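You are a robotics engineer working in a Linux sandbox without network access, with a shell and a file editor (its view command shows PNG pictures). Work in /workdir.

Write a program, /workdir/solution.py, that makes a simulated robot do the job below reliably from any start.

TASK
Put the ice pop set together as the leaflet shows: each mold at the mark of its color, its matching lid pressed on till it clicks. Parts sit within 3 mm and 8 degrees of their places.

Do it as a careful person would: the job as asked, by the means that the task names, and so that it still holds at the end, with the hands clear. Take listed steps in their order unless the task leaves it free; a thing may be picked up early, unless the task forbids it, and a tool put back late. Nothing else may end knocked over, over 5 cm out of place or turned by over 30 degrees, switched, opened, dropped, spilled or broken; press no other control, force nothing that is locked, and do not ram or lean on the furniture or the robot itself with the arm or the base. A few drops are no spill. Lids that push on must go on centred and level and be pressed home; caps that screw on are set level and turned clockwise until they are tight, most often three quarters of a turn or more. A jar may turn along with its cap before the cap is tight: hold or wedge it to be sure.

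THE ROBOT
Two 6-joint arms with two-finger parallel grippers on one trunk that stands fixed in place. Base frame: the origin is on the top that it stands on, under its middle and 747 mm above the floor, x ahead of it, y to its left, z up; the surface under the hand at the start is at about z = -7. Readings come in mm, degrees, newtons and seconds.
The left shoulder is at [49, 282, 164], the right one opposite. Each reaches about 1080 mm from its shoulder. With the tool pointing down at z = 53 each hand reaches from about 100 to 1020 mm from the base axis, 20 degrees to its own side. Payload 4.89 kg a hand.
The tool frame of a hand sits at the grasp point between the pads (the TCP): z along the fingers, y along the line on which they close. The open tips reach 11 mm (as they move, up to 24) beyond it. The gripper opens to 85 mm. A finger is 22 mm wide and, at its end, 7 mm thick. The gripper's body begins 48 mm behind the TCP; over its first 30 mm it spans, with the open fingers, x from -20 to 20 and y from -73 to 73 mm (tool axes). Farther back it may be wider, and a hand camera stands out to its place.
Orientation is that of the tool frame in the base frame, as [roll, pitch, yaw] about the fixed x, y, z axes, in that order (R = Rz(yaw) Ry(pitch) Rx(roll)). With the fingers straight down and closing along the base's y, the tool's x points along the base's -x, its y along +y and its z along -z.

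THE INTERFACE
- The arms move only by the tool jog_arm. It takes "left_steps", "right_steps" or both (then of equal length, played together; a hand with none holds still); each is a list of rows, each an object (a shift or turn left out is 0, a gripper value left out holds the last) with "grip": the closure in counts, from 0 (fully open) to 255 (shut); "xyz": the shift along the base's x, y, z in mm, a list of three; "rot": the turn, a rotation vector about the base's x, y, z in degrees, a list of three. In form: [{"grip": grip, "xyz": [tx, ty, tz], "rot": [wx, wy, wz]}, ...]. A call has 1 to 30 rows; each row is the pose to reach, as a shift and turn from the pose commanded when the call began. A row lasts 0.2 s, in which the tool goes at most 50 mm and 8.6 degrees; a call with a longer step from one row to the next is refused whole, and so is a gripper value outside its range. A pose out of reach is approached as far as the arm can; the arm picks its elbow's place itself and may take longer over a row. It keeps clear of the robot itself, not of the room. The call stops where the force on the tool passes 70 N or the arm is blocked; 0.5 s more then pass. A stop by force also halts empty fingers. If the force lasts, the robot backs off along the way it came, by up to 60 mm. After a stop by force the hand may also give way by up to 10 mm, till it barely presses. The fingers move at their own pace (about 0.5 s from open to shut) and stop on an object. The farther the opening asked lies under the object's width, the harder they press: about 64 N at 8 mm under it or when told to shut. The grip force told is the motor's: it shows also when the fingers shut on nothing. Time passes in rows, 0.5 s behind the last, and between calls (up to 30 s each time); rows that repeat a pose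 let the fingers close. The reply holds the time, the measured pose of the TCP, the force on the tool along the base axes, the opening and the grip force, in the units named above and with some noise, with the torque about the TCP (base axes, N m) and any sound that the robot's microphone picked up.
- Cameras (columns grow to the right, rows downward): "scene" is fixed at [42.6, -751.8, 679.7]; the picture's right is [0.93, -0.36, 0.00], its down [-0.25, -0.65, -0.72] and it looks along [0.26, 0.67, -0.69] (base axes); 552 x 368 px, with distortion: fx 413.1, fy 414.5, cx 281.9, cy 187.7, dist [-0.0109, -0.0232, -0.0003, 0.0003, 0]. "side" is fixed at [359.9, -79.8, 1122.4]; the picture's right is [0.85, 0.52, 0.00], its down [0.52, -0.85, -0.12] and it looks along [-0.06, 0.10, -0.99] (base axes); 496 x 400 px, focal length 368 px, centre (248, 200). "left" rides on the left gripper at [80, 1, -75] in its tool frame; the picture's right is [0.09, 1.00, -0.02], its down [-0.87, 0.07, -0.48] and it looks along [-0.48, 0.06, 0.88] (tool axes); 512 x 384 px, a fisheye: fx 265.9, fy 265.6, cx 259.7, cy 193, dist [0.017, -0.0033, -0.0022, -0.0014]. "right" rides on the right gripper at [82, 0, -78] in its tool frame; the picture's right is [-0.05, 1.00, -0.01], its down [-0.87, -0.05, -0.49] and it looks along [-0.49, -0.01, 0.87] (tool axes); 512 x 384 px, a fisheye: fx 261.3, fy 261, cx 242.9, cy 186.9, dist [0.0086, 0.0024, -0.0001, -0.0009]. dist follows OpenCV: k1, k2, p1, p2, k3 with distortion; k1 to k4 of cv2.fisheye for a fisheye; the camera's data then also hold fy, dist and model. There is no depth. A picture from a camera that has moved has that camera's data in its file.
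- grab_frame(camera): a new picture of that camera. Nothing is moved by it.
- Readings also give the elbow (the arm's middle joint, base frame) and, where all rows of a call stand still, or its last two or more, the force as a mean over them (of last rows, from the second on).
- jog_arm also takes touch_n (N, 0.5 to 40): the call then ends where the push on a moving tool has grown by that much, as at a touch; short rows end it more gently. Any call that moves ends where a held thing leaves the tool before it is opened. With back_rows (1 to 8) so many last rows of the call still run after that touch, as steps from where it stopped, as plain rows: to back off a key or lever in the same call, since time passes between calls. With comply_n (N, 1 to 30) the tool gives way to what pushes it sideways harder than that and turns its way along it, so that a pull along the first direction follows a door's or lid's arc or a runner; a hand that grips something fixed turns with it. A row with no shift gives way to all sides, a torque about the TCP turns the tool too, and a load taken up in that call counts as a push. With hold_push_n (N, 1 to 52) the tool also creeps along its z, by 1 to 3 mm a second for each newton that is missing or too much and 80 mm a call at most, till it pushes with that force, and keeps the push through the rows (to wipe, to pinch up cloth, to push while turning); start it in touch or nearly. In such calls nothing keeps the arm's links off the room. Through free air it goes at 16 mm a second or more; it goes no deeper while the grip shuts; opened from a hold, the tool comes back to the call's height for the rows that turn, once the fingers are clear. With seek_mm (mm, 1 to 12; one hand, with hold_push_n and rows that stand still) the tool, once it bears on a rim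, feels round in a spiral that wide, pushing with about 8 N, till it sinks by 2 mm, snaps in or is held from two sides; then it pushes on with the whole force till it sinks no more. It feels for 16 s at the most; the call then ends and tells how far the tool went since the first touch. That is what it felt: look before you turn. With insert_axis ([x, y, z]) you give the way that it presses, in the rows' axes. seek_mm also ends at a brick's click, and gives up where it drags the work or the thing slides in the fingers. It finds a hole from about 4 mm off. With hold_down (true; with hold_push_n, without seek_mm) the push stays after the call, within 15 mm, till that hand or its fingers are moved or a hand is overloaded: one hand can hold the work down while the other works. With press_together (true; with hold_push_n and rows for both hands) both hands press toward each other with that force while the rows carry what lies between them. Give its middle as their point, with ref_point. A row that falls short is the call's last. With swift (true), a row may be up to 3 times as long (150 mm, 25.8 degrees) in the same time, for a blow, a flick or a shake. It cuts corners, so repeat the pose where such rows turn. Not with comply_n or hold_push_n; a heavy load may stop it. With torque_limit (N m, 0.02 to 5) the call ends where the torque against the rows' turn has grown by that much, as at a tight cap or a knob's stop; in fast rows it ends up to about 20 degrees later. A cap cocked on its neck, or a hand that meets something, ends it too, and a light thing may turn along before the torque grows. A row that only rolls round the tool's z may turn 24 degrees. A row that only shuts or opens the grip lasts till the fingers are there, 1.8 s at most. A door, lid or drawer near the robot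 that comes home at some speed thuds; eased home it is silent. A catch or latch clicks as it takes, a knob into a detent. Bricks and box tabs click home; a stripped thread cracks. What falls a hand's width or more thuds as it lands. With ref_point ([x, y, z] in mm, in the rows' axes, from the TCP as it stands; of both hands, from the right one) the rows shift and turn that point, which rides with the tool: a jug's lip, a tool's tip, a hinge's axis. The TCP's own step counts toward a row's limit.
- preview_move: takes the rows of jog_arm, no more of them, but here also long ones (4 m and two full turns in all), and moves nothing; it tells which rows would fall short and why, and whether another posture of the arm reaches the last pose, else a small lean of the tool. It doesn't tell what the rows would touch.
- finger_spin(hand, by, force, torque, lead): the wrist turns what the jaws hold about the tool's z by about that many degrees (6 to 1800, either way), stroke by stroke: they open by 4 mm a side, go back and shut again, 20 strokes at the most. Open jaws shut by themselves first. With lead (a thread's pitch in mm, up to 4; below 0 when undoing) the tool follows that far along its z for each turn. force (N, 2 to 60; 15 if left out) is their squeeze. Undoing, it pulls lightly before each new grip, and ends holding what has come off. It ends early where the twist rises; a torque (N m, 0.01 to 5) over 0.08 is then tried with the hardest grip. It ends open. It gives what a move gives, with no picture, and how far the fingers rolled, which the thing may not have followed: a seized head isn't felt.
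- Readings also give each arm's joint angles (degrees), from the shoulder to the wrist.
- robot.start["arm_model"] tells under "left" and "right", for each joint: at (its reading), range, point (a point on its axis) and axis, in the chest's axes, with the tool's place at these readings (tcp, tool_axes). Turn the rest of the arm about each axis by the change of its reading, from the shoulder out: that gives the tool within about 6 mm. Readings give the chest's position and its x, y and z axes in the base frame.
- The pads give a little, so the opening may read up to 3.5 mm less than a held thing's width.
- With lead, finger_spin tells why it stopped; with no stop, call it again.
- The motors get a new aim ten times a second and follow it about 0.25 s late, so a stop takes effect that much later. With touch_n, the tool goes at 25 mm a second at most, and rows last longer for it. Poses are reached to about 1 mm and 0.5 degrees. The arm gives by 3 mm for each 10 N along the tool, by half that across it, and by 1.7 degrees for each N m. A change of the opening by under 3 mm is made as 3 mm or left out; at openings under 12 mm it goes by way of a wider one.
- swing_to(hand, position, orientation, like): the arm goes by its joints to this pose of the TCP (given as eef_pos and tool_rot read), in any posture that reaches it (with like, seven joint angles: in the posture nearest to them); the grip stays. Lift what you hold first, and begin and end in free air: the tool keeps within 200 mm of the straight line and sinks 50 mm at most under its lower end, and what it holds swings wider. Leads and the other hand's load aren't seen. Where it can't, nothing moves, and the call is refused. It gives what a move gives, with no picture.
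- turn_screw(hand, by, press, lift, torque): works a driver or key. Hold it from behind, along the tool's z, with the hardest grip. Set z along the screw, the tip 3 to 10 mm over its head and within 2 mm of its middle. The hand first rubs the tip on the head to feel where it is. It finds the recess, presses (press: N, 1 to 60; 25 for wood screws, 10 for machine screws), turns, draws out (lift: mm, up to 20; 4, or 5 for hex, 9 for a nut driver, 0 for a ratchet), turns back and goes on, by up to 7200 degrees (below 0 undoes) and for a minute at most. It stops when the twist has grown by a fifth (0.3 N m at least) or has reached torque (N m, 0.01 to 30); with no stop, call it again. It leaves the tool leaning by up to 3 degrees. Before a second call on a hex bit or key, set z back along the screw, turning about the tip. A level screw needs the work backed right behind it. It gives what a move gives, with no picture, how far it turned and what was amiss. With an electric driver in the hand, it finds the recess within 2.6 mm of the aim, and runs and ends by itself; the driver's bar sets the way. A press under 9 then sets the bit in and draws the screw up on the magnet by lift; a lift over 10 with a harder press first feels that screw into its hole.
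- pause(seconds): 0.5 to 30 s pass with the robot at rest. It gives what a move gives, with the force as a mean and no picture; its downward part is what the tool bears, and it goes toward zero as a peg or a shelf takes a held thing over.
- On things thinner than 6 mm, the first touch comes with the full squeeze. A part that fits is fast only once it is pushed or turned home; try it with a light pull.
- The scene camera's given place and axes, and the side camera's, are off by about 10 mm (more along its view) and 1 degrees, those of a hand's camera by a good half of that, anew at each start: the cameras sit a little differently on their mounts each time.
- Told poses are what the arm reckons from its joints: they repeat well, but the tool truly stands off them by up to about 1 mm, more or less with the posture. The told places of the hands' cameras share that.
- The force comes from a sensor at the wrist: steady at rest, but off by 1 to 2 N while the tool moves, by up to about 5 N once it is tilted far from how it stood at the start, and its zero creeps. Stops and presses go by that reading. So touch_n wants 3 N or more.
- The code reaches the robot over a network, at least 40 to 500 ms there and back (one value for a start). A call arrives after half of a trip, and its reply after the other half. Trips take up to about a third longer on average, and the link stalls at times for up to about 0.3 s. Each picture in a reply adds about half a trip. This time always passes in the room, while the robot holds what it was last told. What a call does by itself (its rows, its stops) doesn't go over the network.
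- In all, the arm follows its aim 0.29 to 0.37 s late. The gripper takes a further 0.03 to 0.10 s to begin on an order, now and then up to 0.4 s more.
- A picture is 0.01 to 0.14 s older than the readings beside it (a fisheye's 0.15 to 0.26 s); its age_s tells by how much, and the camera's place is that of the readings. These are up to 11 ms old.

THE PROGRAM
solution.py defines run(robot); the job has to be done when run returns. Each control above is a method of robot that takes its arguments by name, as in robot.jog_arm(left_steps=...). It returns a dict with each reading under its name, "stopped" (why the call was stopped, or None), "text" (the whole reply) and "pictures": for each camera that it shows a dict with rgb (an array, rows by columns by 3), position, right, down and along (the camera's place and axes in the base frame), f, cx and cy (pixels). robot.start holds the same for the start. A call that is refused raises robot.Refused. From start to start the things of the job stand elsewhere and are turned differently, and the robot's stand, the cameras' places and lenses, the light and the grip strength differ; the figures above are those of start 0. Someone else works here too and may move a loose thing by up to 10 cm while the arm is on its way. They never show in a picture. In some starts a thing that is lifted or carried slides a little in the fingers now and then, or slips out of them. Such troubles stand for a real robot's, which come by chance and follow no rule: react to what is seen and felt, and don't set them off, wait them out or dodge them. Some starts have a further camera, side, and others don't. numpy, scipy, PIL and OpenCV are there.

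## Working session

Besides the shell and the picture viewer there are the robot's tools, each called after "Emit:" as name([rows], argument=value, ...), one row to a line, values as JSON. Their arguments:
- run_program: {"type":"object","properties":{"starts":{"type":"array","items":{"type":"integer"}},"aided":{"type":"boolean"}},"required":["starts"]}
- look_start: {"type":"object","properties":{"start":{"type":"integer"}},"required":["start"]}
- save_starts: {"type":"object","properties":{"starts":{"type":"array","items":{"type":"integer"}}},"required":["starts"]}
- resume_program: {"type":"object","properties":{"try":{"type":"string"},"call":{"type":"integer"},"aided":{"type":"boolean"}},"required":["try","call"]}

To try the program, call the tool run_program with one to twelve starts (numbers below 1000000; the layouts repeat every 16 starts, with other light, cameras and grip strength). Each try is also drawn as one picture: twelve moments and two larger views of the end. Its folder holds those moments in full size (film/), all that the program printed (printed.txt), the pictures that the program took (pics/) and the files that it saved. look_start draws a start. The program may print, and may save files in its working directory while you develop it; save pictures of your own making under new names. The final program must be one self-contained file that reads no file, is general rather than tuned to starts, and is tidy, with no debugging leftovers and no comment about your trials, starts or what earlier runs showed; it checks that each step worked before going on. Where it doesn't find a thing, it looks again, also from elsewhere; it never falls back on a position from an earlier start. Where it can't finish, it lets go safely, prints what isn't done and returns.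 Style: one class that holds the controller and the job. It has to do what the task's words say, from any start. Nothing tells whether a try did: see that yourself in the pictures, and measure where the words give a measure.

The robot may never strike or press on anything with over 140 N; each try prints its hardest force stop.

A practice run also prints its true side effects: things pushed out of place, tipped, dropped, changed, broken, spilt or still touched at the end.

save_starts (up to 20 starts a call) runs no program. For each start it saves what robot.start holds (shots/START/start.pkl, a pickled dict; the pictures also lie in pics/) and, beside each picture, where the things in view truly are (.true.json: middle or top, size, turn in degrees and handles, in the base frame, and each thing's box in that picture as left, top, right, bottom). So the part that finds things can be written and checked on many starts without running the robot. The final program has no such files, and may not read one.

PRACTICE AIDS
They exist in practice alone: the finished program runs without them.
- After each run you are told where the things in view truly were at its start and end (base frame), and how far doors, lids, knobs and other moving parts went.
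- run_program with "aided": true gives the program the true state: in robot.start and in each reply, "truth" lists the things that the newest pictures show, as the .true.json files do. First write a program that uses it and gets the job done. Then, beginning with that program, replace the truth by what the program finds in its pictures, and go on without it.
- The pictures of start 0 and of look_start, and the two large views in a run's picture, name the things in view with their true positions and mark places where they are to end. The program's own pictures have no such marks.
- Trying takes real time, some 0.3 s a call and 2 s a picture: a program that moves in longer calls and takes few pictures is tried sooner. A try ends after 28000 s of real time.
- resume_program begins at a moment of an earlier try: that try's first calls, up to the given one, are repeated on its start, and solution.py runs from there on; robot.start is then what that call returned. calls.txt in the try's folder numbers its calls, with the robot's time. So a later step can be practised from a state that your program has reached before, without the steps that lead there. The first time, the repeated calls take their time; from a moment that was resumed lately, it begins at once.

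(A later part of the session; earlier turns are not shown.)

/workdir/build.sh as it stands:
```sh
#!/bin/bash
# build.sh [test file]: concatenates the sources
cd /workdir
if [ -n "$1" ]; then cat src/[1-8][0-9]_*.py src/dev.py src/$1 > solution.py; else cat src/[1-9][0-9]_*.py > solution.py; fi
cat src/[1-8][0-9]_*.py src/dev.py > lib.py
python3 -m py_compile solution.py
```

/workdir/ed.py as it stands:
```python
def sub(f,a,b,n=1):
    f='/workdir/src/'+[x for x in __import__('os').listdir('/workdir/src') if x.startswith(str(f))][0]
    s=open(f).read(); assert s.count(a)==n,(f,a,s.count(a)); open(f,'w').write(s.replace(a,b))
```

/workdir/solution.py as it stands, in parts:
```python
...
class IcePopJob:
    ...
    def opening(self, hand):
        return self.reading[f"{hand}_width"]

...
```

Emit:
run_program(starts=[2008,2009,2010,2011,2012,2013,2014,2015])

```text
start 2008: the program ran to its end; ended at 1705 s after 830 calls; force stops 0; side effects: none; picture: runs/031_start2008/film.png
truly, at the start (base frame, mm): ice pop stand middle [289.0, 29.0, 25.0], turned -12.0 degrees; mold frame middle [514.0, -13.0, 10.0], turned -89.0 degrees; ice pop mold middle [250.0, 427.0, 5.0], turned -114.0 degrees; ice pop mold middle [264.0, 218.0, 5.0], turned -82.0 degrees; ice pop mold middle [521.0, 149.0, 5.0], turned -85.0 degrees; ice pop mold middle [499.0, 428.0, 5.0], turned -81.0 degrees; ice pop mold middle [568.0, 245.0, 5.0], turned -108.0 degrees; ice pop mold middle [380.0, 254.0, 5.0], turned -91.0 degrees; stick lid middle [476.0, -422.0, 9.0], turned -144.0 degrees; stick lid middle [457.0, -204.0, 45.0], turned 53.0 degrees; stick lid middle [79.0, -132.0, 9.0], turned -71.0 degrees; stick lid middle [191.0, -377.0, 9.0], turned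 -158.0 degrees; stick lid middle [506.0, -234.0, 45.0], turned 58.0 degrees; stick lid middle [463.0, -305.0, 45.0], turned -122.0 degrees; ice pop set leaflet middle [703.0, -27.0, 131.0], turned -92.0 degrees; drying block middle [435.0, -239.0, 18.0], turned -122.0 degrees
truly, at the end (base frame, mm): ice pop stand middle [287.0, 27.0, 25.0], turned -13.0 degrees; mold frame middle [288.0, 27.0, 66.0], turned 167.0 degrees; ice pop mold middle [358.0, 42.0, 42.0], turned -13.0 degrees; ice pop mold middle [294.0, 57.0, 42.0], turned -13.0 degrees; ice pop mold middle [231.0, 71.0, 42.0], turned -12.0 degrees; ice pop mold middle [345.0, -16.0, 42.0], turned -13.0 degrees; ice pop mold middle [282.0, -2.0, 42.0], turned -13.0 degrees; ice pop mold middle [218.0, 12.0, 42.0], turned 168.0 degrees; stick lid middle [358.0, 42.0, 77.0], turned -13.0 degrees; stick lid middle [294.0, 57.0, 77.0], turned 167.0 degrees; stick lid middle [231.0, 71.0, 77.0], turned 168.0 degrees; stick lid middle [345.0, -16.0, 77.0], turned 167.0 degrees; stick lid middle [282.0, -2.0, 77.0], turned -13.0 degrees; stick lid middle [218.0, 12.0, 77.0], turned 167.0 degrees
The set is put together.

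start 2009: the program ran to its end; ended at 1815 s after 875 calls; force stops 0; side effects: none; picture: runs/031_start2009/film.png
truly, at the start (base frame, mm): ice pop stand middle [218.0, 31.0, 34.0], turned 77.0 degrees; mold frame middle [415.0, -19.0, 17.0], turned 75.0 degrees; ice pop mold middle [424.0, 352.0, 12.0], turned -87.0 degrees; ice pop mold middle [203.0, 288.0, 12.0], turned -140.0 degrees; ice pop mold middle [226.0, 512.0, 12.0], turned -87.0 degrees; ice pop mold middle [424.0, 459.0, 12.0], turned -111.0 degrees; ice pop mold middle [484.0, 182.0, 12.0], turned -83.0 degrees; ice pop mold middle [216.0, 394.0, 12.0], turned -85.0 degrees; stick lid middle [172.0, -283.0, 57.0], turned -103.0 degrees; stick lid middle [377.0, -189.0, 16.0], turned 54.0 degrees; stick lid middle [68.0, -226.0, 16.0], turned 10.0 degrees; stick lid middle [258.0, -205.0, 57.0], turned 84.0 degrees; stick lid middle [411.0, -374.0, 16.0], turned 154.0 degrees; stick lid middle [237.0, -298.0, 57.0], turned 77.0 degrees; ice pop set leaflet middle [639.0, -32.0, 136.0], turned -103.0 degrees; drying block middle [247.0, -252.0, 27.0], turned -103.0 degrees
truly, at the end (base frame, mm): ice pop stand middle [220.0, 31.0, 34.0], turned 78.0 degrees; mold frame middle [220.0, 31.0, 81.0], turned 78.0 degrees; ice pop mold middle [239.0, -50.0, 54.0], turned 78.0 degrees; ice pop mold middle [255.0, 24.0, 54.0], turned 78.0 degrees; ice pop mold middle [270.0, 98.0, 54.0], turned 79.0 degrees; ice pop mold middle [172.0, -35.0, 54.0], turned 78.0 degrees; ice pop mold middle [187.0, 39.0, 54.0], turned 77.0 degrees; ice pop mold middle [203.0, 113.0, 54.0], turned 78.0 degrees; stick lid middle [239.0, -50.0, 94.0], turned -102.0 degrees; stick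 lid middle [255.0, 24.0, 94.0], turned 79.0 degrees; stick lid middle [270.0, 98.0, 94.0], turned 78.0 degrees; stick lid middle [172.0, -35.0, 94.0], turned 78.0 degrees; stick lid middle [187.0, 39.0, 94.0], turned -101.0 degrees; stick lid middle [203.0, 113.0, 94.0], turned 79.0 degrees
white frame: the white frame isn't where it was
The set is put together.

start 2010: the program ran to its end; ended at 1565 s after 885 calls; force stops 0; side effects: none; picture: runs/031_start2010/film.png
truly, at the start (base frame, mm): ice pop stand middle [269.0, -60.0, 24.0], turned -102.0 degrees; mold frame middle [492.0, -84.0, 9.0], turned -100.0 degrees; ice pop mold middle [418.0, 242.0, 5.0], turned -102.0 degrees; ice pop mold middle [451.0, 350.0, 5.0], turned -101.0 degrees; ice pop mold middle [325.0, 365.0, 5.0], turned -59.0 degrees; ice pop mold middle [457.0, 161.0, 5.0], turned 91.0 degrees; ice pop mold middle [172.0, 195.0, 5.0], turned 70.0 degrees; ice pop mold middle [280.0, 204.0, 5.0], turned -85.0 degrees; stick lid middle [392.0, -510.0, 8.0], turned 44.0 degrees; stick lid middle [429.0, -278.0, 8.0], turned -5.0 degrees; stick lid middle [214.0, -229.0, 8.0], turned 71.0 degrees; stick lid middle [306.0, -326.0, 44.0], turned 83.0 degrees; stick lid middle [584.0, -337.0, 8.0], turned 136.0 degrees; stick lid middle [254.0, -412.0, 44.0], turned -73.0 degrees; ice pop set leaflet middle [689.0, -54.0, 123.0], turned -96.0 degrees; drying block middle [309.0, -367.0, 18.0], turned -86.0 degrees
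truly, at the end (base frame, mm): ice pop stand middle [268.0, -61.0, 24.0], turned -102.0 degrees; mold frame middle [269.0, -60.0, 65.0], turned -102.0 degrees; ice pop mold middle [253.0, 10.0, 42.0], turned 78.0 degrees; ice pop mold middle [240.0, -54.0, 42.0], turned 78.0 degrees; ice pop mold middle [226.0, -118.0, 42.0], turned 79.0 degrees; ice pop mold middle [312.0, -2.0, 42.0], turned 78.0 degrees; ice pop mold middle [299.0, -66.0, 42.0], turned 78.0 degrees; ice pop mold middle [286.0, -131.0, 42.0], turned 78.0 degrees; stick lid middle [253.0, 10.0, 76.0], turned -101.0 degrees; stick lid middle [240.0, -54.0, 76.0], turned -101.0 degrees; stick lid middle [226.0, -118.0, 76.0], turned -101.0 degrees; stick lid middle [312.0, -2.0, 76.0], turned 79.0 degrees; stick lid middle [299.0, -66.0, 76.0], turned -102.0 degrees; stick lid middle [286.0, -131.0, 76.0], turned 78.0 degrees
white frame: the right hand hasn't got hold of the white frame
The set is put together.

start 2011: the program ran to its end; ended at 1947 s after 953 calls; force stops 0; side effects: none; picture: runs/031_start2011/film.png
truly, at the start (base frame, mm): ice pop stand middle [204.0, -20.0, 32.0], turned -134.0 degrees; mold frame middle [458.0, -41.0, 17.0], turned -90.0 degrees; ice pop mold middle [201.0, 195.0, 12.0], turned -136.0 degrees; ice pop mold middle [417.0, 299.0, 12.0], turned -57.0 degrees; ice pop mold middle [326.0, 463.0, 12.0], turned -126.0 degrees; ice pop mold middle [448.0, 453.0, 12.0], turned -94.0 degrees; ice pop mold middle [333.0, 183.0, 12.0], turned -67.0 degrees; ice pop mold middle [287.0, 331.0, 12.0], turned -122.0 degrees; stick lid middle [332.0, -426.0, 16.0], turned -66.0 degrees; stick lid middle [339.0, -232.0, 53.0], turned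 -101.0 degrees; stick lid middle [162.0, -208.0, 16.0], turned 169.0 degrees; stick lid middle [251.0, -400.0, 16.0], turned 177.0 degrees; stick lid middle [504.0, -297.0, 16.0], turned 141.0 degrees; stick lid middle [399.0, -243.0, 53.0], turned 78.0 degrees; ice pop set leaflet middle [688.0, -10.0, 122.0], turned -99.0 degrees; drying block middle [331.0, -274.0, 26.0], turned -101.0 degrees
truly, at the end (base frame, mm): ice pop stand middle [205.0, -21.0, 32.0], turned -135.0 degrees; mold frame middle [205.0, -20.0, 75.0], turned -135.0 degrees; ice pop mold middle [232.0, 51.0, 50.0], turned 46.0 degrees; ice pop mold middle [183.0, 2.0, 50.0], turned 45.0 degrees; ice pop mold middle [135.0, -46.0, 50.0], turned 45.0 degrees; ice pop mold middle [274.0, 6.0, 50.0], turned 45.0 degrees; ice pop mold middle [227.0, -41.0, 50.0], turned 45.0 degrees; ice pop mold middle [179.0, -89.0, 50.0], turned 45.0 degrees; stick lid middle [232.0, 51.0, 86.0], turned -134.0 degrees; stick lid middle [183.0, 2.0, 86.0], turned -134.0 degrees; stick lid middle [135.0, -46.0, 86.0], turned -135.0 degrees; stick lid middle [274.0, 6.0, 86.0], turned 45.0 degrees; stick lid middle [227.0, -41.0, 86.0], turned -135.0 degrees; stick lid middle [179.0, -89.0, 86.0], turned -134.0 degrees
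green mold: the green mold isn't seen in the left hand
green mold: the green mold isn't seen in the left hand
green mold: the green mold isn't seen in the left hand
red mold: the left hand fell short: stopped in row 6 (left hand): the held thing left the tool; the commanded pose is now the measured one
red mold: the red mold has slipped from the left hand
red lid: the red lid has slid in the right hand
The set is put together.

start 2012: the program ran to its end; ended at 1962 s after 973 calls; force stops 0; side effects: none; picture: runs/031_start2012/film.png
truly, at the start (base frame, mm): ice pop stand middle [231.0, 102.0, 27.0], turned -20.0 degrees; mold frame middle [469.0, 139.0, 11.0], turned -107.0 degrees; ice pop mold middle [426.0, 351.0, 6.0], turned -103.0 degrees; ice pop mold middle [287.0, 276.0, 6.0], turned -71.0 degrees; ice pop mold middle [274.0, 425.0, 6.0], turned 62.0 degrees; ice pop mold middle [397.0, 429.0, 6.0], turned 85.0 degrees; ice pop mold middle [533.0, 433.0, 6.0], turned 84.0 degrees; ice pop mold middle [280.0, 534.0, 6.0], turned 82.0 degrees; stick lid middle [380.0, -210.0, 48.0], turned 92.0 degrees; stick lid middle [457.0, -63.0, 20.0], turned -17.0 degrees; stick lid middle [163.0, -107.0, 10.0], turned -178.0 degrees; stick lid middle [195.0, -239.0, 10.0], turned 159.0 degrees; stick lid middle [609.0, -153.0, 10.0], turned -175.0 degrees; stick lid middle [414.0, -38.0, 10.0], turned -42.0 degrees; drying block middle [379.0, -167.0, 20.0], turned -88.0 degrees; ice pop set leaflet middle [720.0, 173.0, 118.0], turned -90.0 degrees
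truly, at the end (base frame, mm): ice pop stand middle [234.0, 102.0, 27.0], turned -21.0 degrees; mold frame middle [234.0, 102.0, 70.0], turned 159.0 degrees; ice pop mold middle [310.0, 108.0, 45.0], turned -20.0 degrees; ice pop mold middle [245.0, 131.0, 45.0], turned -20.0 degrees; ice pop mold middle [181.0, 155.0, 45.0], turned 159.0 degrees; ice pop mold middle [287.0, 49.0, 45.0], turned -21.0 degrees; ice pop mold middle [223.0, 73.0, 45.0], turned -21.0 degrees; ice pop mold middle [159.0, 97.0, 45.0], turned -21.0 degrees; stick lid middle [310.0, 108.0, 81.0], turned -20.0 degrees; stick lid middle [245.0, 131.0, 81.0], turned -20.0 degrees; stick lid middle [181.0, 155.0, 81.0], turned 159.0 degrees; stick lid middle [287.0, 49.0, 81.0], turned 160.0 degrees; stick lid middle [223.0, 73.0, 81.0], turned 159.0 degrees; stick lid middle [159.0, 97.0, 81.0], turned -21.0 degrees
white frame: the white frame has slipped from the left hand
white frame: the left hand hasn't got hold of the white frame
blue lid: the blue lid hasn't gone in
The set is put together.

start 2013: the program ran to its end; ended at 1764 s after 892 calls; force stops 0; side effects: none; picture: runs/031_start2013/film.png
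truly, at the start (base frame, mm): ice pop stand middle [233.0, -58.0, 33.0], turned -121.0 degrees; mold frame middle [478.0, -61.0, 17.0], turned -99.0 degrees; ice pop mold middle [303.0, 186.0, 12.0], turned 87.0 degrees; ice pop mold middle [489.0, 147.0, 12.0], turned -62.0 degrees; ice pop mold middle [204.0, 311.0, 12.0], turned -98.0 degrees; ice pop mold middle [487.0, 384.0, 12.0], turned -104.0 degrees; ice pop mold middle [524.0, 260.0, 12.0], turned 94.0 degrees; ice pop mold middle [335.0, 262.0, 12.0], turned -84.0 degrees; stick lid middle [384.0, -648.0, 16.0], turned 77.0 degrees; stick lid middle [418.0, -276.0, 16.0], turned 67.0 degrees; stick lid middle [303.0, -314.0, 56.0], turned 89.0 degrees; stick lid middle [233.0, -448.0, 56.0], turned -48.0 degrees; stick lid middle [551.0, -327.0, 16.0], turned 156.0 degrees; stick lid middle [238.0, -313.0, 56.0], turned 89.0 degrees; ice pop set leaflet middle [700.0, -55.0, 129.0], turned -94.0 degrees; drying block middle [302.0, -359.0, 26.0], turned -91.0 degrees
truly, at the end (base frame, mm): ice pop stand middle [232.0, -61.0, 33.0], turned -124.0 degrees; mold frame middle [232.0, -60.0, 79.0], turned 56.0 degrees; ice pop mold middle [218.0, -138.0, 53.0], turned 56.0 degrees; ice pop mold middle [259.0, -78.0, 53.0], turned 56.0 degrees; ice pop mold middle [299.0, -18.0, 53.0], turned 56.0 degrees; ice pop mold middle [164.0, -102.0, 53.0], turned 56.0 degrees; ice pop mold middle [205.0, -42.0, 53.0], turned 56.0 degrees; ice pop mold middle [245.0, 18.0, 53.0], turned 56.0 degrees; stick lid middle [218.0, -138.0, 91.0], turned 56.0 degrees; stick lid middle [259.0, -78.0, 91.0], turned 56.0 degrees; stick lid middle [299.0, -18.0, 91.0], turned 56.0 degrees; stick lid middle [164.0,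 -102.0, 91.0], turned -123.0 degrees; stick lid middle [205.0, -42.0, 91.0], turned -123.0 degrees; stick lid middle [245.0, 18.0, 91.0], turned 56.0 degrees; drying block middle [302.0, -359.0, 26.0], turned -91.0 degrees
The set is put together.

start 2014: the program ran to its end; ended at 1598 s after 884 calls; force stops 0; side effects: none; picture: runs/031_start2014/film.png
truly, at the start (base frame, mm): ice pop stand middle [194.0, -8.0, 34.0], turned 53.0 degrees; mold frame middle [468.0, -64.0, 18.0], turned -89.0 degrees; ice pop mold middle [450.0, 253.0, 13.0], turned -72.0 degrees; ice pop mold middle [244.0, 375.0, 13.0], turned -86.0 degrees; ice pop mold middle [448.0, 121.0, 13.0], turned 94.0 degrees; ice pop mold middle [585.0, 326.0, 13.0], turned -73.0 degrees; ice pop mold middle [329.0, 196.0, 13.0], turned 67.0 degrees; ice pop mold middle [210.0, 266.0, 13.0], turned -107.0 degrees; stick lid middle [336.0, -545.0, 17.0], turned 22.0 degrees; stick lid middle [561.0, -389.0, 17.0], turned -168.0 degrees; stick lid middle [328.0, -273.0, 55.0], turned 82.0 degrees; stick lid middle [244.0, -390.0, 55.0], turned -147.0 degrees; stick lid middle [444.0, -482.0, 17.0], turned -28.0 degrees; stick lid middle [267.0, -264.0, 55.0], turned 82.0 degrees; ice pop set leaflet middle [701.0, -98.0, 141.0], turned -95.0 degrees; drying block middle [322.0, -316.0, 27.0], turned -98.0 degrees
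truly, at the end (base frame, mm): ice pop stand middle [194.0, -9.0, 34.0], turned 53.0 degrees; mold frame middle [194.0, -9.0, 77.0], turned 53.0 degrees; ice pop mold middle [179.0, -84.0, 52.0], turned 53.0 degrees; ice pop mold middle [221.0, -28.0, 52.0], turned -127.0 degrees; ice pop mold middle [262.0, 27.0, 52.0], turned 53.0 degrees; ice pop mold middle [128.0, -46.0, 52.0], turned 53.0 degrees; ice pop mold middle [169.0, 9.0, 52.0], turned 54.0 degrees; ice pop mold middle [210.0, 65.0, 52.0], turned 54.0 degrees; stick lid middle [179.0, -84.0, 89.0], turned -127.0 degrees; stick lid middle [221.0, -28.0, 89.0], turned -126.0 degrees; stick lid middle [262.0, 27.0, 89.0], turned 54.0 degrees; stick lid middle [128.0, -46.0, 89.0], turned -126.0 degrees; stick lid middle [169.0, 9.0, 89.0], turned -127.0 degrees; stick lid middle [210.0, 65.0, 89.0], turned -127.0 degrees; drying block middle [322.0, -316.0, 27.0], turned -98.0 degrees
white frame: the white frame has slipped from the right hand
orange mold: the orange mold has slipped from the left hand
The set is put together.

start 2015: the program ran to its end; ended at 1617 s after 923 calls; force stops 0; side effects: none; picture: runs/031_start2015/film.png
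truly, at the start (base frame, mm): ice pop stand middle [254.0, 4.0, 32.0], turned 0.0 degrees; mold frame middle [488.0, 29.0, 17.0], turned -95.0 degrees; ice pop mold middle [403.0, 356.0, 13.0], turned -65.0 degrees; ice pop mold middle [212.0, 234.0, 13.0], turned -60.0 degrees; ice pop mold middle [309.0, 423.0, 13.0], turned -117.0 degrees; ice pop mold middle [500.0, 452.0, 13.0], turned -66.0 degrees; ice pop mold middle [490.0, 239.0, 13.0], turned -62.0 degrees; ice pop mold middle [262.0, 330.0, 13.0], turned -85.0 degrees; stick lid middle [381.0, -431.0, 16.0], turned -103.0 degrees; stick lid middle [427.0, -157.0, 16.0], turned -80.0 degrees; stick lid middle [187.0, -218.0, 16.0], turned -67.0 degrees; stick lid middle [282.0, -366.0, 16.0], turned 18.0 degrees; stick lid middle [545.0, -322.0, 16.0], turned 120.0 degrees; stick lid middle [388.0, -230.0, 52.0], turned 87.0 degrees; ice pop set leaflet middle [718.0, 36.0, 129.0], turned -90.0 degrees; drying block middle [386.0, -271.0, 26.0], turned -93.0 degrees
truly, at the end (base frame, mm): ice pop stand middle [254.0, 4.0, 32.0], turned 0.0 degrees; mold frame middle [255.0, 4.0, 73.0], turned 0.0 degrees; ice pop mold middle [190.0, -26.0, 49.0], turned 0.0 degrees; ice pop mold middle [255.0, -26.0, 49.0], turned 1.0 degrees; ice pop mold middle [320.0, -26.0, 49.0], turned 0.0 degrees; ice pop mold middle [189.0, 33.0, 49.0], turned -180.0 degrees; ice pop mold middle [255.0, 33.0, 49.0], turned 0.0 degrees; ice pop mold middle [320.0, 35.0, 49.0], turned -180.0 degrees; stick lid middle [190.0, -26.0, 84.0], turned -1.0 degrees; stick lid middle [255.0, -26.0, 84.0], turned -180.0 degrees; stick lid middle [320.0, -26.0, 84.0], turned 0.0 degrees; stick lid middle [189.0, 33.0, 84.0], turned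 1.0 degrees; stick lid middle [255.0, 33.0, 84.0], turned 0.0 degrees; stick lid middle [320.0, 35.0, 84.0], turned -179.0 degrees
green lid: the right hand hasn't got hold of the green lid
green lid: the right hand hasn't got hold of the green lid
The set is put together.
```

```bash
cd /workdir && cat > endpics.py <<'E'
import cv2,numpy as np,glob,sys,os
ims=[]
for pat in sys.argv[1:]:
  for r in sorted(glob.glob(f'runs/{pat}_start*')):
    fs=sorted(glob.glob(r+'/pics/*.png'),key=lambda f:int(os.path.basename(f).split('_')[0]))
    im=cv2.imread(fs[-2]); cv2.putText(im,r[9:],(5,20),0,0.6,(0,255,255),2); ims.append(im)
while len(ims)%4: ims.append(ims[0]*0)
cv2.imwrite('v/a.png',np.vstack([np.hstack(ims[i:i+4]) for i in range(0,len(ims),4)]))
E
python3 endpics.py 028 031; for s in 2011 2012 2015; do ls runs/031_start$s/pics/*.png | xargs -n1 basename | sort -n | sed 's/.png//;s/_left/L/;s/_right/R/' | tail -n +30 | tr '\n' ' '; echo; echo; done
```

```text
131L 137R 142R 147R 151R 156R 169L 171R 184L 186R 193L 198L 202L 216L 218R 229L 231R 238L 240R 253L 255R 262L 266L 272L 284L 286R 296L 298R 305L 307R 320L 322R 329L 333L 337L 350L 352R 359L 361R 367L 369R 379L 383L 387L 399L 401R 411L 414R 420L 422R 435L 437R 443L 447L 452L 464L 466R 474L 476R 482L 484R 496L 498R 505L 509L 514L 526L 528R 538L 540R 547L 549R 561L 563R 569L 573L 578L 589L 593L 597L 602L 606L 618L 620R 631L 633R 639L 641R 653L 655R 660R 665R 669R 680L 682R 705R 709R 713R 726R 728L 738R 740L 746R 748L 771R 775R 779R 791R 793L 804R 806L 812R 814L 835R 840R 844R 857R 859L 869R 871L 877R 880L 903R 907R 911R 923L 925R 946R 950R 955R 969R 971L 978R 980L 990R 992L 998R 1000L 

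133L 137L 142L 147L 152L 156L 161L 174L 178L 183L 187L 192L 200L 204L 209L 213L 219L 223L 228L 240R 242L 255L 257R 262L 267L 271L 283L 285R 296L 298R 304L 306R 319L 321R 328L 332L 336L 348L 350R 361L 363R 369L 371R 384L 386R 392L 397L 401L 412L 415R 425L 427R 433L 435R 448L 450R 456L 461L 465L 476L 478R 489L 491R 497L 499R 512L 514R 520L 524L 529L 540L 542R 553L 555R 561L 563R 575L 577R 584L 588L 592L 604L 607R 617L 619R 625L 627R 639L 642R 647R 651R 656L 667L 670R 680L 682R 688L 690R 710R 714R 718R 729R 731L 741R 744L 750R 752L 768R 770L 791R 795R 799R 811R 813L 823R 825L 831R 833L 854R 858R 862R 873R 875L 885R 887L 893R 895L 917R 921R 925R 941L 945L 949L 960L 962R 972L 974R 981L 983R 1004R 1008R 1012R 1023L 1026R 

131L 136L 141L 146L 151L 155L 168R 170L 184L 186R 192L 196L 204R 216R 218L 229R 231L 238R 240L 253L 255R 260L 265L 269L 281L 283R 294L 296R 303L 305R 318L 320R 326L 330L 335L 350L 354L 360R 368R 370L 381R 383L 389R 391L 404L 406R 411L 415L 420L 433L 435R 445L 447R 453L 455R 468L 470R 476L 481L 485L 496L 498R 509L 511R 517L 519R 532L 534R 540L 544L 549L 561L 563R 573L 575R 582L 584R 596L 598R 603R 607R 612R 623L 625R 644R 648R 652R 664R 666L 677R 679L 686R 688L 705R 709R 713R 724R 728R 732R 744R 748R 752R 765R 767L 778R 780L 787R 789L 807R 811R 816R 828R 830L 841R 843L 849R 851L 870R 874R 879R 890R 892L 902R 904L 910R 912L 931R 935R 940R 952R 954L 965R 967L 974R 976L 
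```

View /workdir/v/a.png

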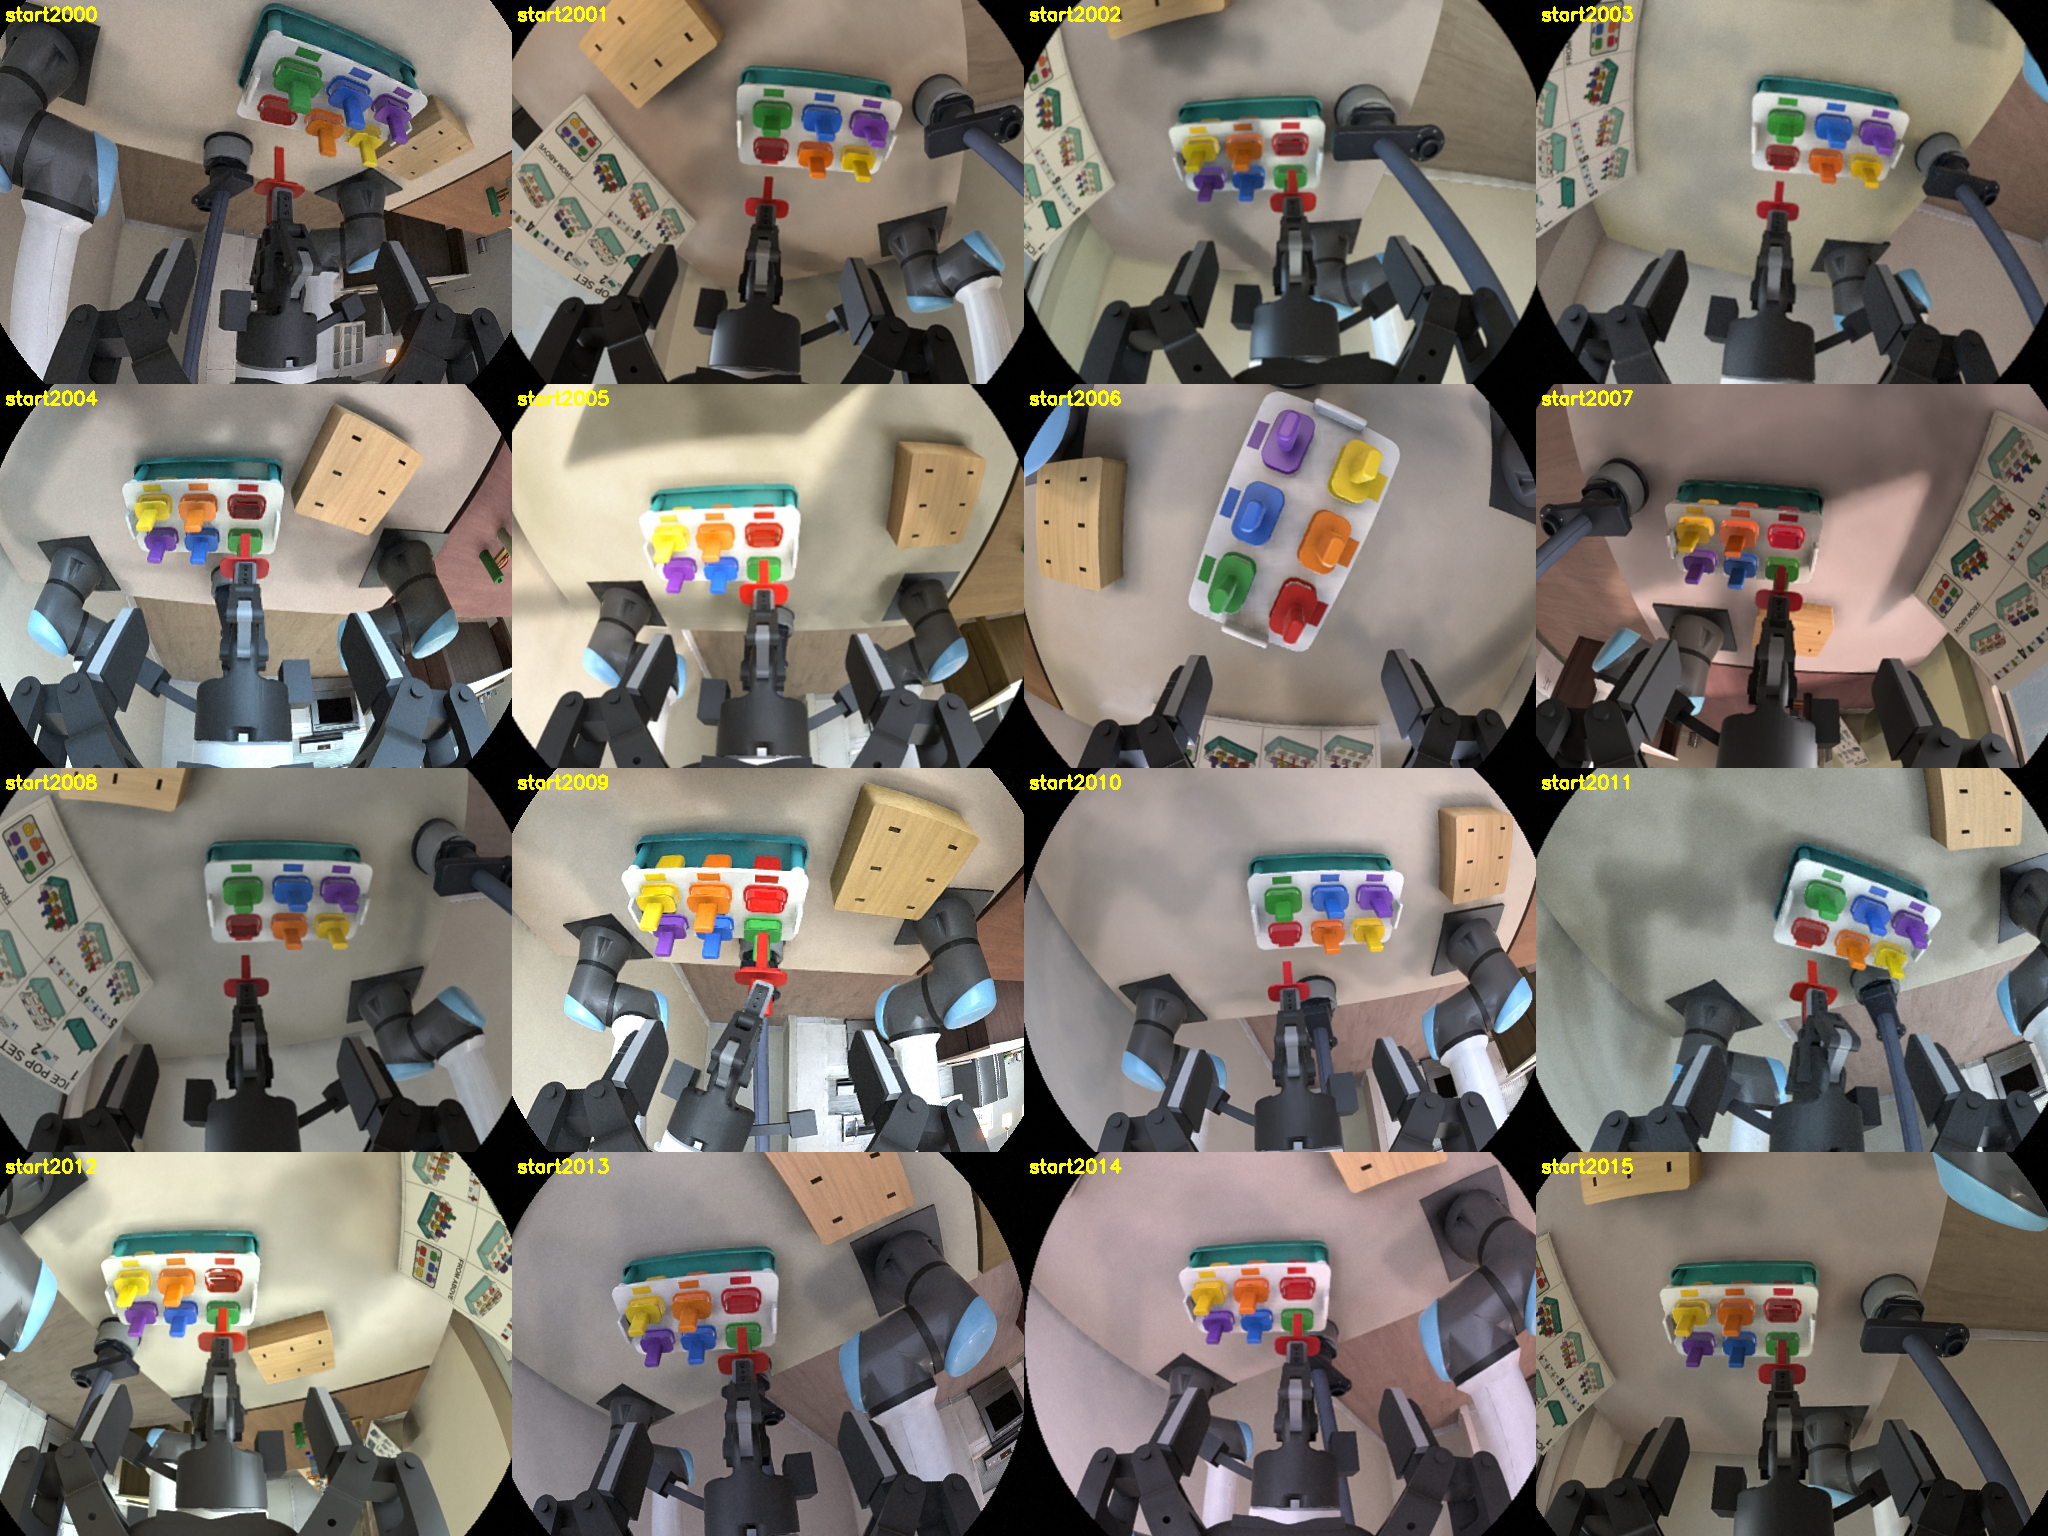

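```bash
cd /workdir && cat > pp.py <<'E'
import cv2,numpy as np,sys
ims=[]
for a in sys.argv[1:]:
    if 'start' in a: r=a; continue
    n='%03d_%s'%(int(a[:-1]),{'L':'left','R':'right'}[a[-1]])
    im=cv2.imread(f'runs/{r}/pics/{n}.png'); cv2.putText(im,r[9:]+' '+n,(5,20),0,0.6,(0,255,255),2); ims.append(im)
while len(ims)%4: ims.append(ims[0]*0)
cv2.imwrite('v/a.png',np.vstack([np.hstack(ims[i:i+4]) for i in range(0,len(ims),4)]))
E
python3 pp.py 031_start2011 337L 350L 352R 379L 031_start2012 750R 752L 768R 770L 031_start2015 709R 713R 732R 752R
```

```text
(no output)
```

View /workdir/v/a.png

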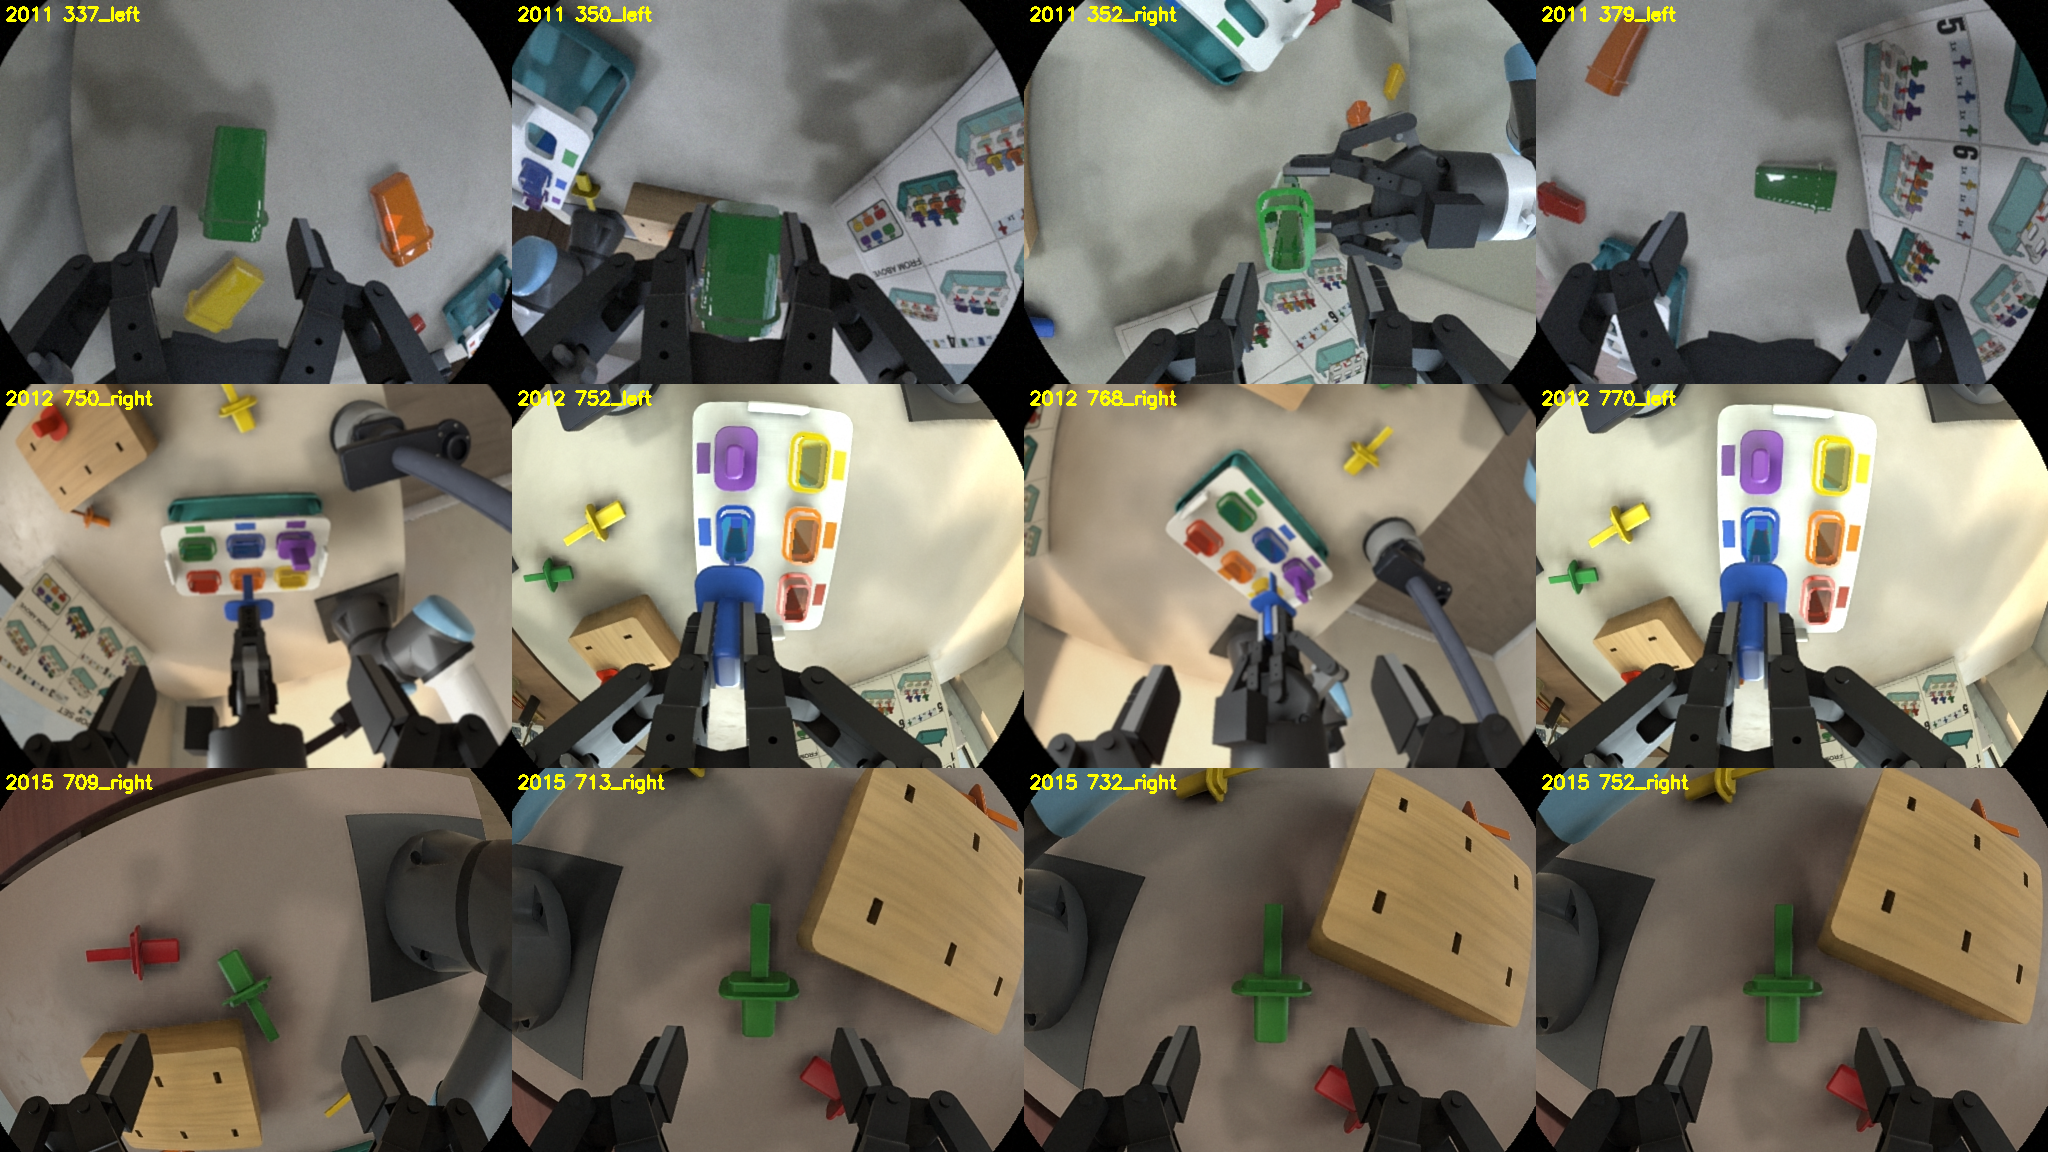

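```bash
cd /workdir && python3 - <<'E'
import glob,re
import numpy as np
rows=[]
for f in sorted(glob.glob('runs/02*/log.txt')+glob.glob('runs/01*/log.txt')):
    cur=''
    for l in open(f):
        m=re.search(r'== (.*)',l)
        if m: cur=m.group(1)
        m=re.search(r'width ([\d.]+) want ([\d.]+)',l)
        if m: rows.append((f[5:-8],cur,float(m[1]),float(m[2])))
for r in rows:
    if 'lid' in r[1] and r[3]>30: print(r,round(r[2]-r[3],1))
d=np.array([r[2]-r[3] for r in rows if r[0]>'023']); print(len(d),np.sort(d)[:12].round(1),np.sort(d)[-8:].round(1))
E
awk '{print}' runs/031_start2015/calls.txt | sed -n '655,712p' | tr '\n' ';'
```

```text
('014_start31', 'green lid', 45.5, 50.3) -4.8
('016_start35', 'red lid', 46.8, 50.5) -3.7
('017_start53', 'green lid', 51.6, 56.2) -4.6
('019_start39', 'yellow lid', 28.8, 31.8) -3.0
('020_start34', 'blue lid', 51.2, 54.1) -2.9
('021_start47', 'green lid', 46.7, 50.3) -3.6
315 [-2.6 -2.6 -2.6 -2.  -1.7 -1.7 -1.6 -1.6 -1.6 -1.6 -1.  -0.9] [0.5 0.5 0.6 0.6 0.7 0.8 0.9 1. ]
655 1110.7 s jog_arm;656 1111.8 s jog_arm;657 1113.6 s jog_arm;658 1114.7 s jog_arm;659 1116.7 s jog_arm;660 1118.4 s jog_arm;661 1119.6 s jog_arm;662 1120.7 s pause;663 1120.8 s grab_frame;664 1126.0 s jog_arm;665 1127.0 s jog_arm;666 1128.1 s pause;667 1128.2 s grab_frame;668 1131.1 s jog_arm;669 1136.9 s jog_arm;670 1138.0 s pause;671 1138.2 s grab_frame;672 1141.8 s jog_arm;673 1143.0 s jog_arm;674 1144.1 s jog_arm;675 1145.2 s jog_arm;676 1147.0 s jog_arm;677 1148.1 s jog_arm;678 1150.1 s jog_arm;679 1151.8 s jog_arm;680 1153.0 s jog_arm;681 1154.1 s pause;682 1154.2 s grab_frame;683 1159.5 s jog_arm;684 1160.4 s jog_arm;685 1161.5 s pause;686 1161.6 s grab_frame;687 1164.4 s jog_arm;688 1170.2 s jog_arm;689 1171.3 s pause;690 1171.4 s grab_frame;691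 1175.3 s jog_arm;692 1176.4 s jog_arm;693 1177.6 s jog_arm;694 1178.7 s jog_arm;695 1180.4 s jog_arm;696 1182.4 s jog_arm;697 1189.7 s jog_arm;698 1191.4 s jog_arm;699 1192.5 s jog_arm;700 1199.3 s jog_arm;701 1200.6 s jog_arm;702 1201.8 s pause;703 1201.9 s grab_frame;704 1203.1 s pause;705 1203.2 s grab_frame;706 1206.0 s jog_arm;707 1208.6 s jog_arm;708 1209.7 s jog_arm;709 1210.9 s jog_arm;710 1212.0 s jog_arm;711 1213.3 s jog_arm;712 1214.5 s jog_arm;
```

```bash
cd /workdir && python3 - <<'E'
from ed import sub
sub(60,'''            if -5 < self.opening(hand) - grasp.width < 5.5:''','''            if 0.93 * grasp.width - 4.5 < self.opening(hand) < grasp.width + 5.5:''')
E
./build.sh && diff solution_v2.py solution.py; cp solution.py solution_v3.py
```

```text
1344c1344
<             if -5 < self.opening(hand) - grasp.width < 5.5:
---
>             if 0.93 * grasp.width - 4.5 < self.opening(hand) < grasp.width + 5.5:
```

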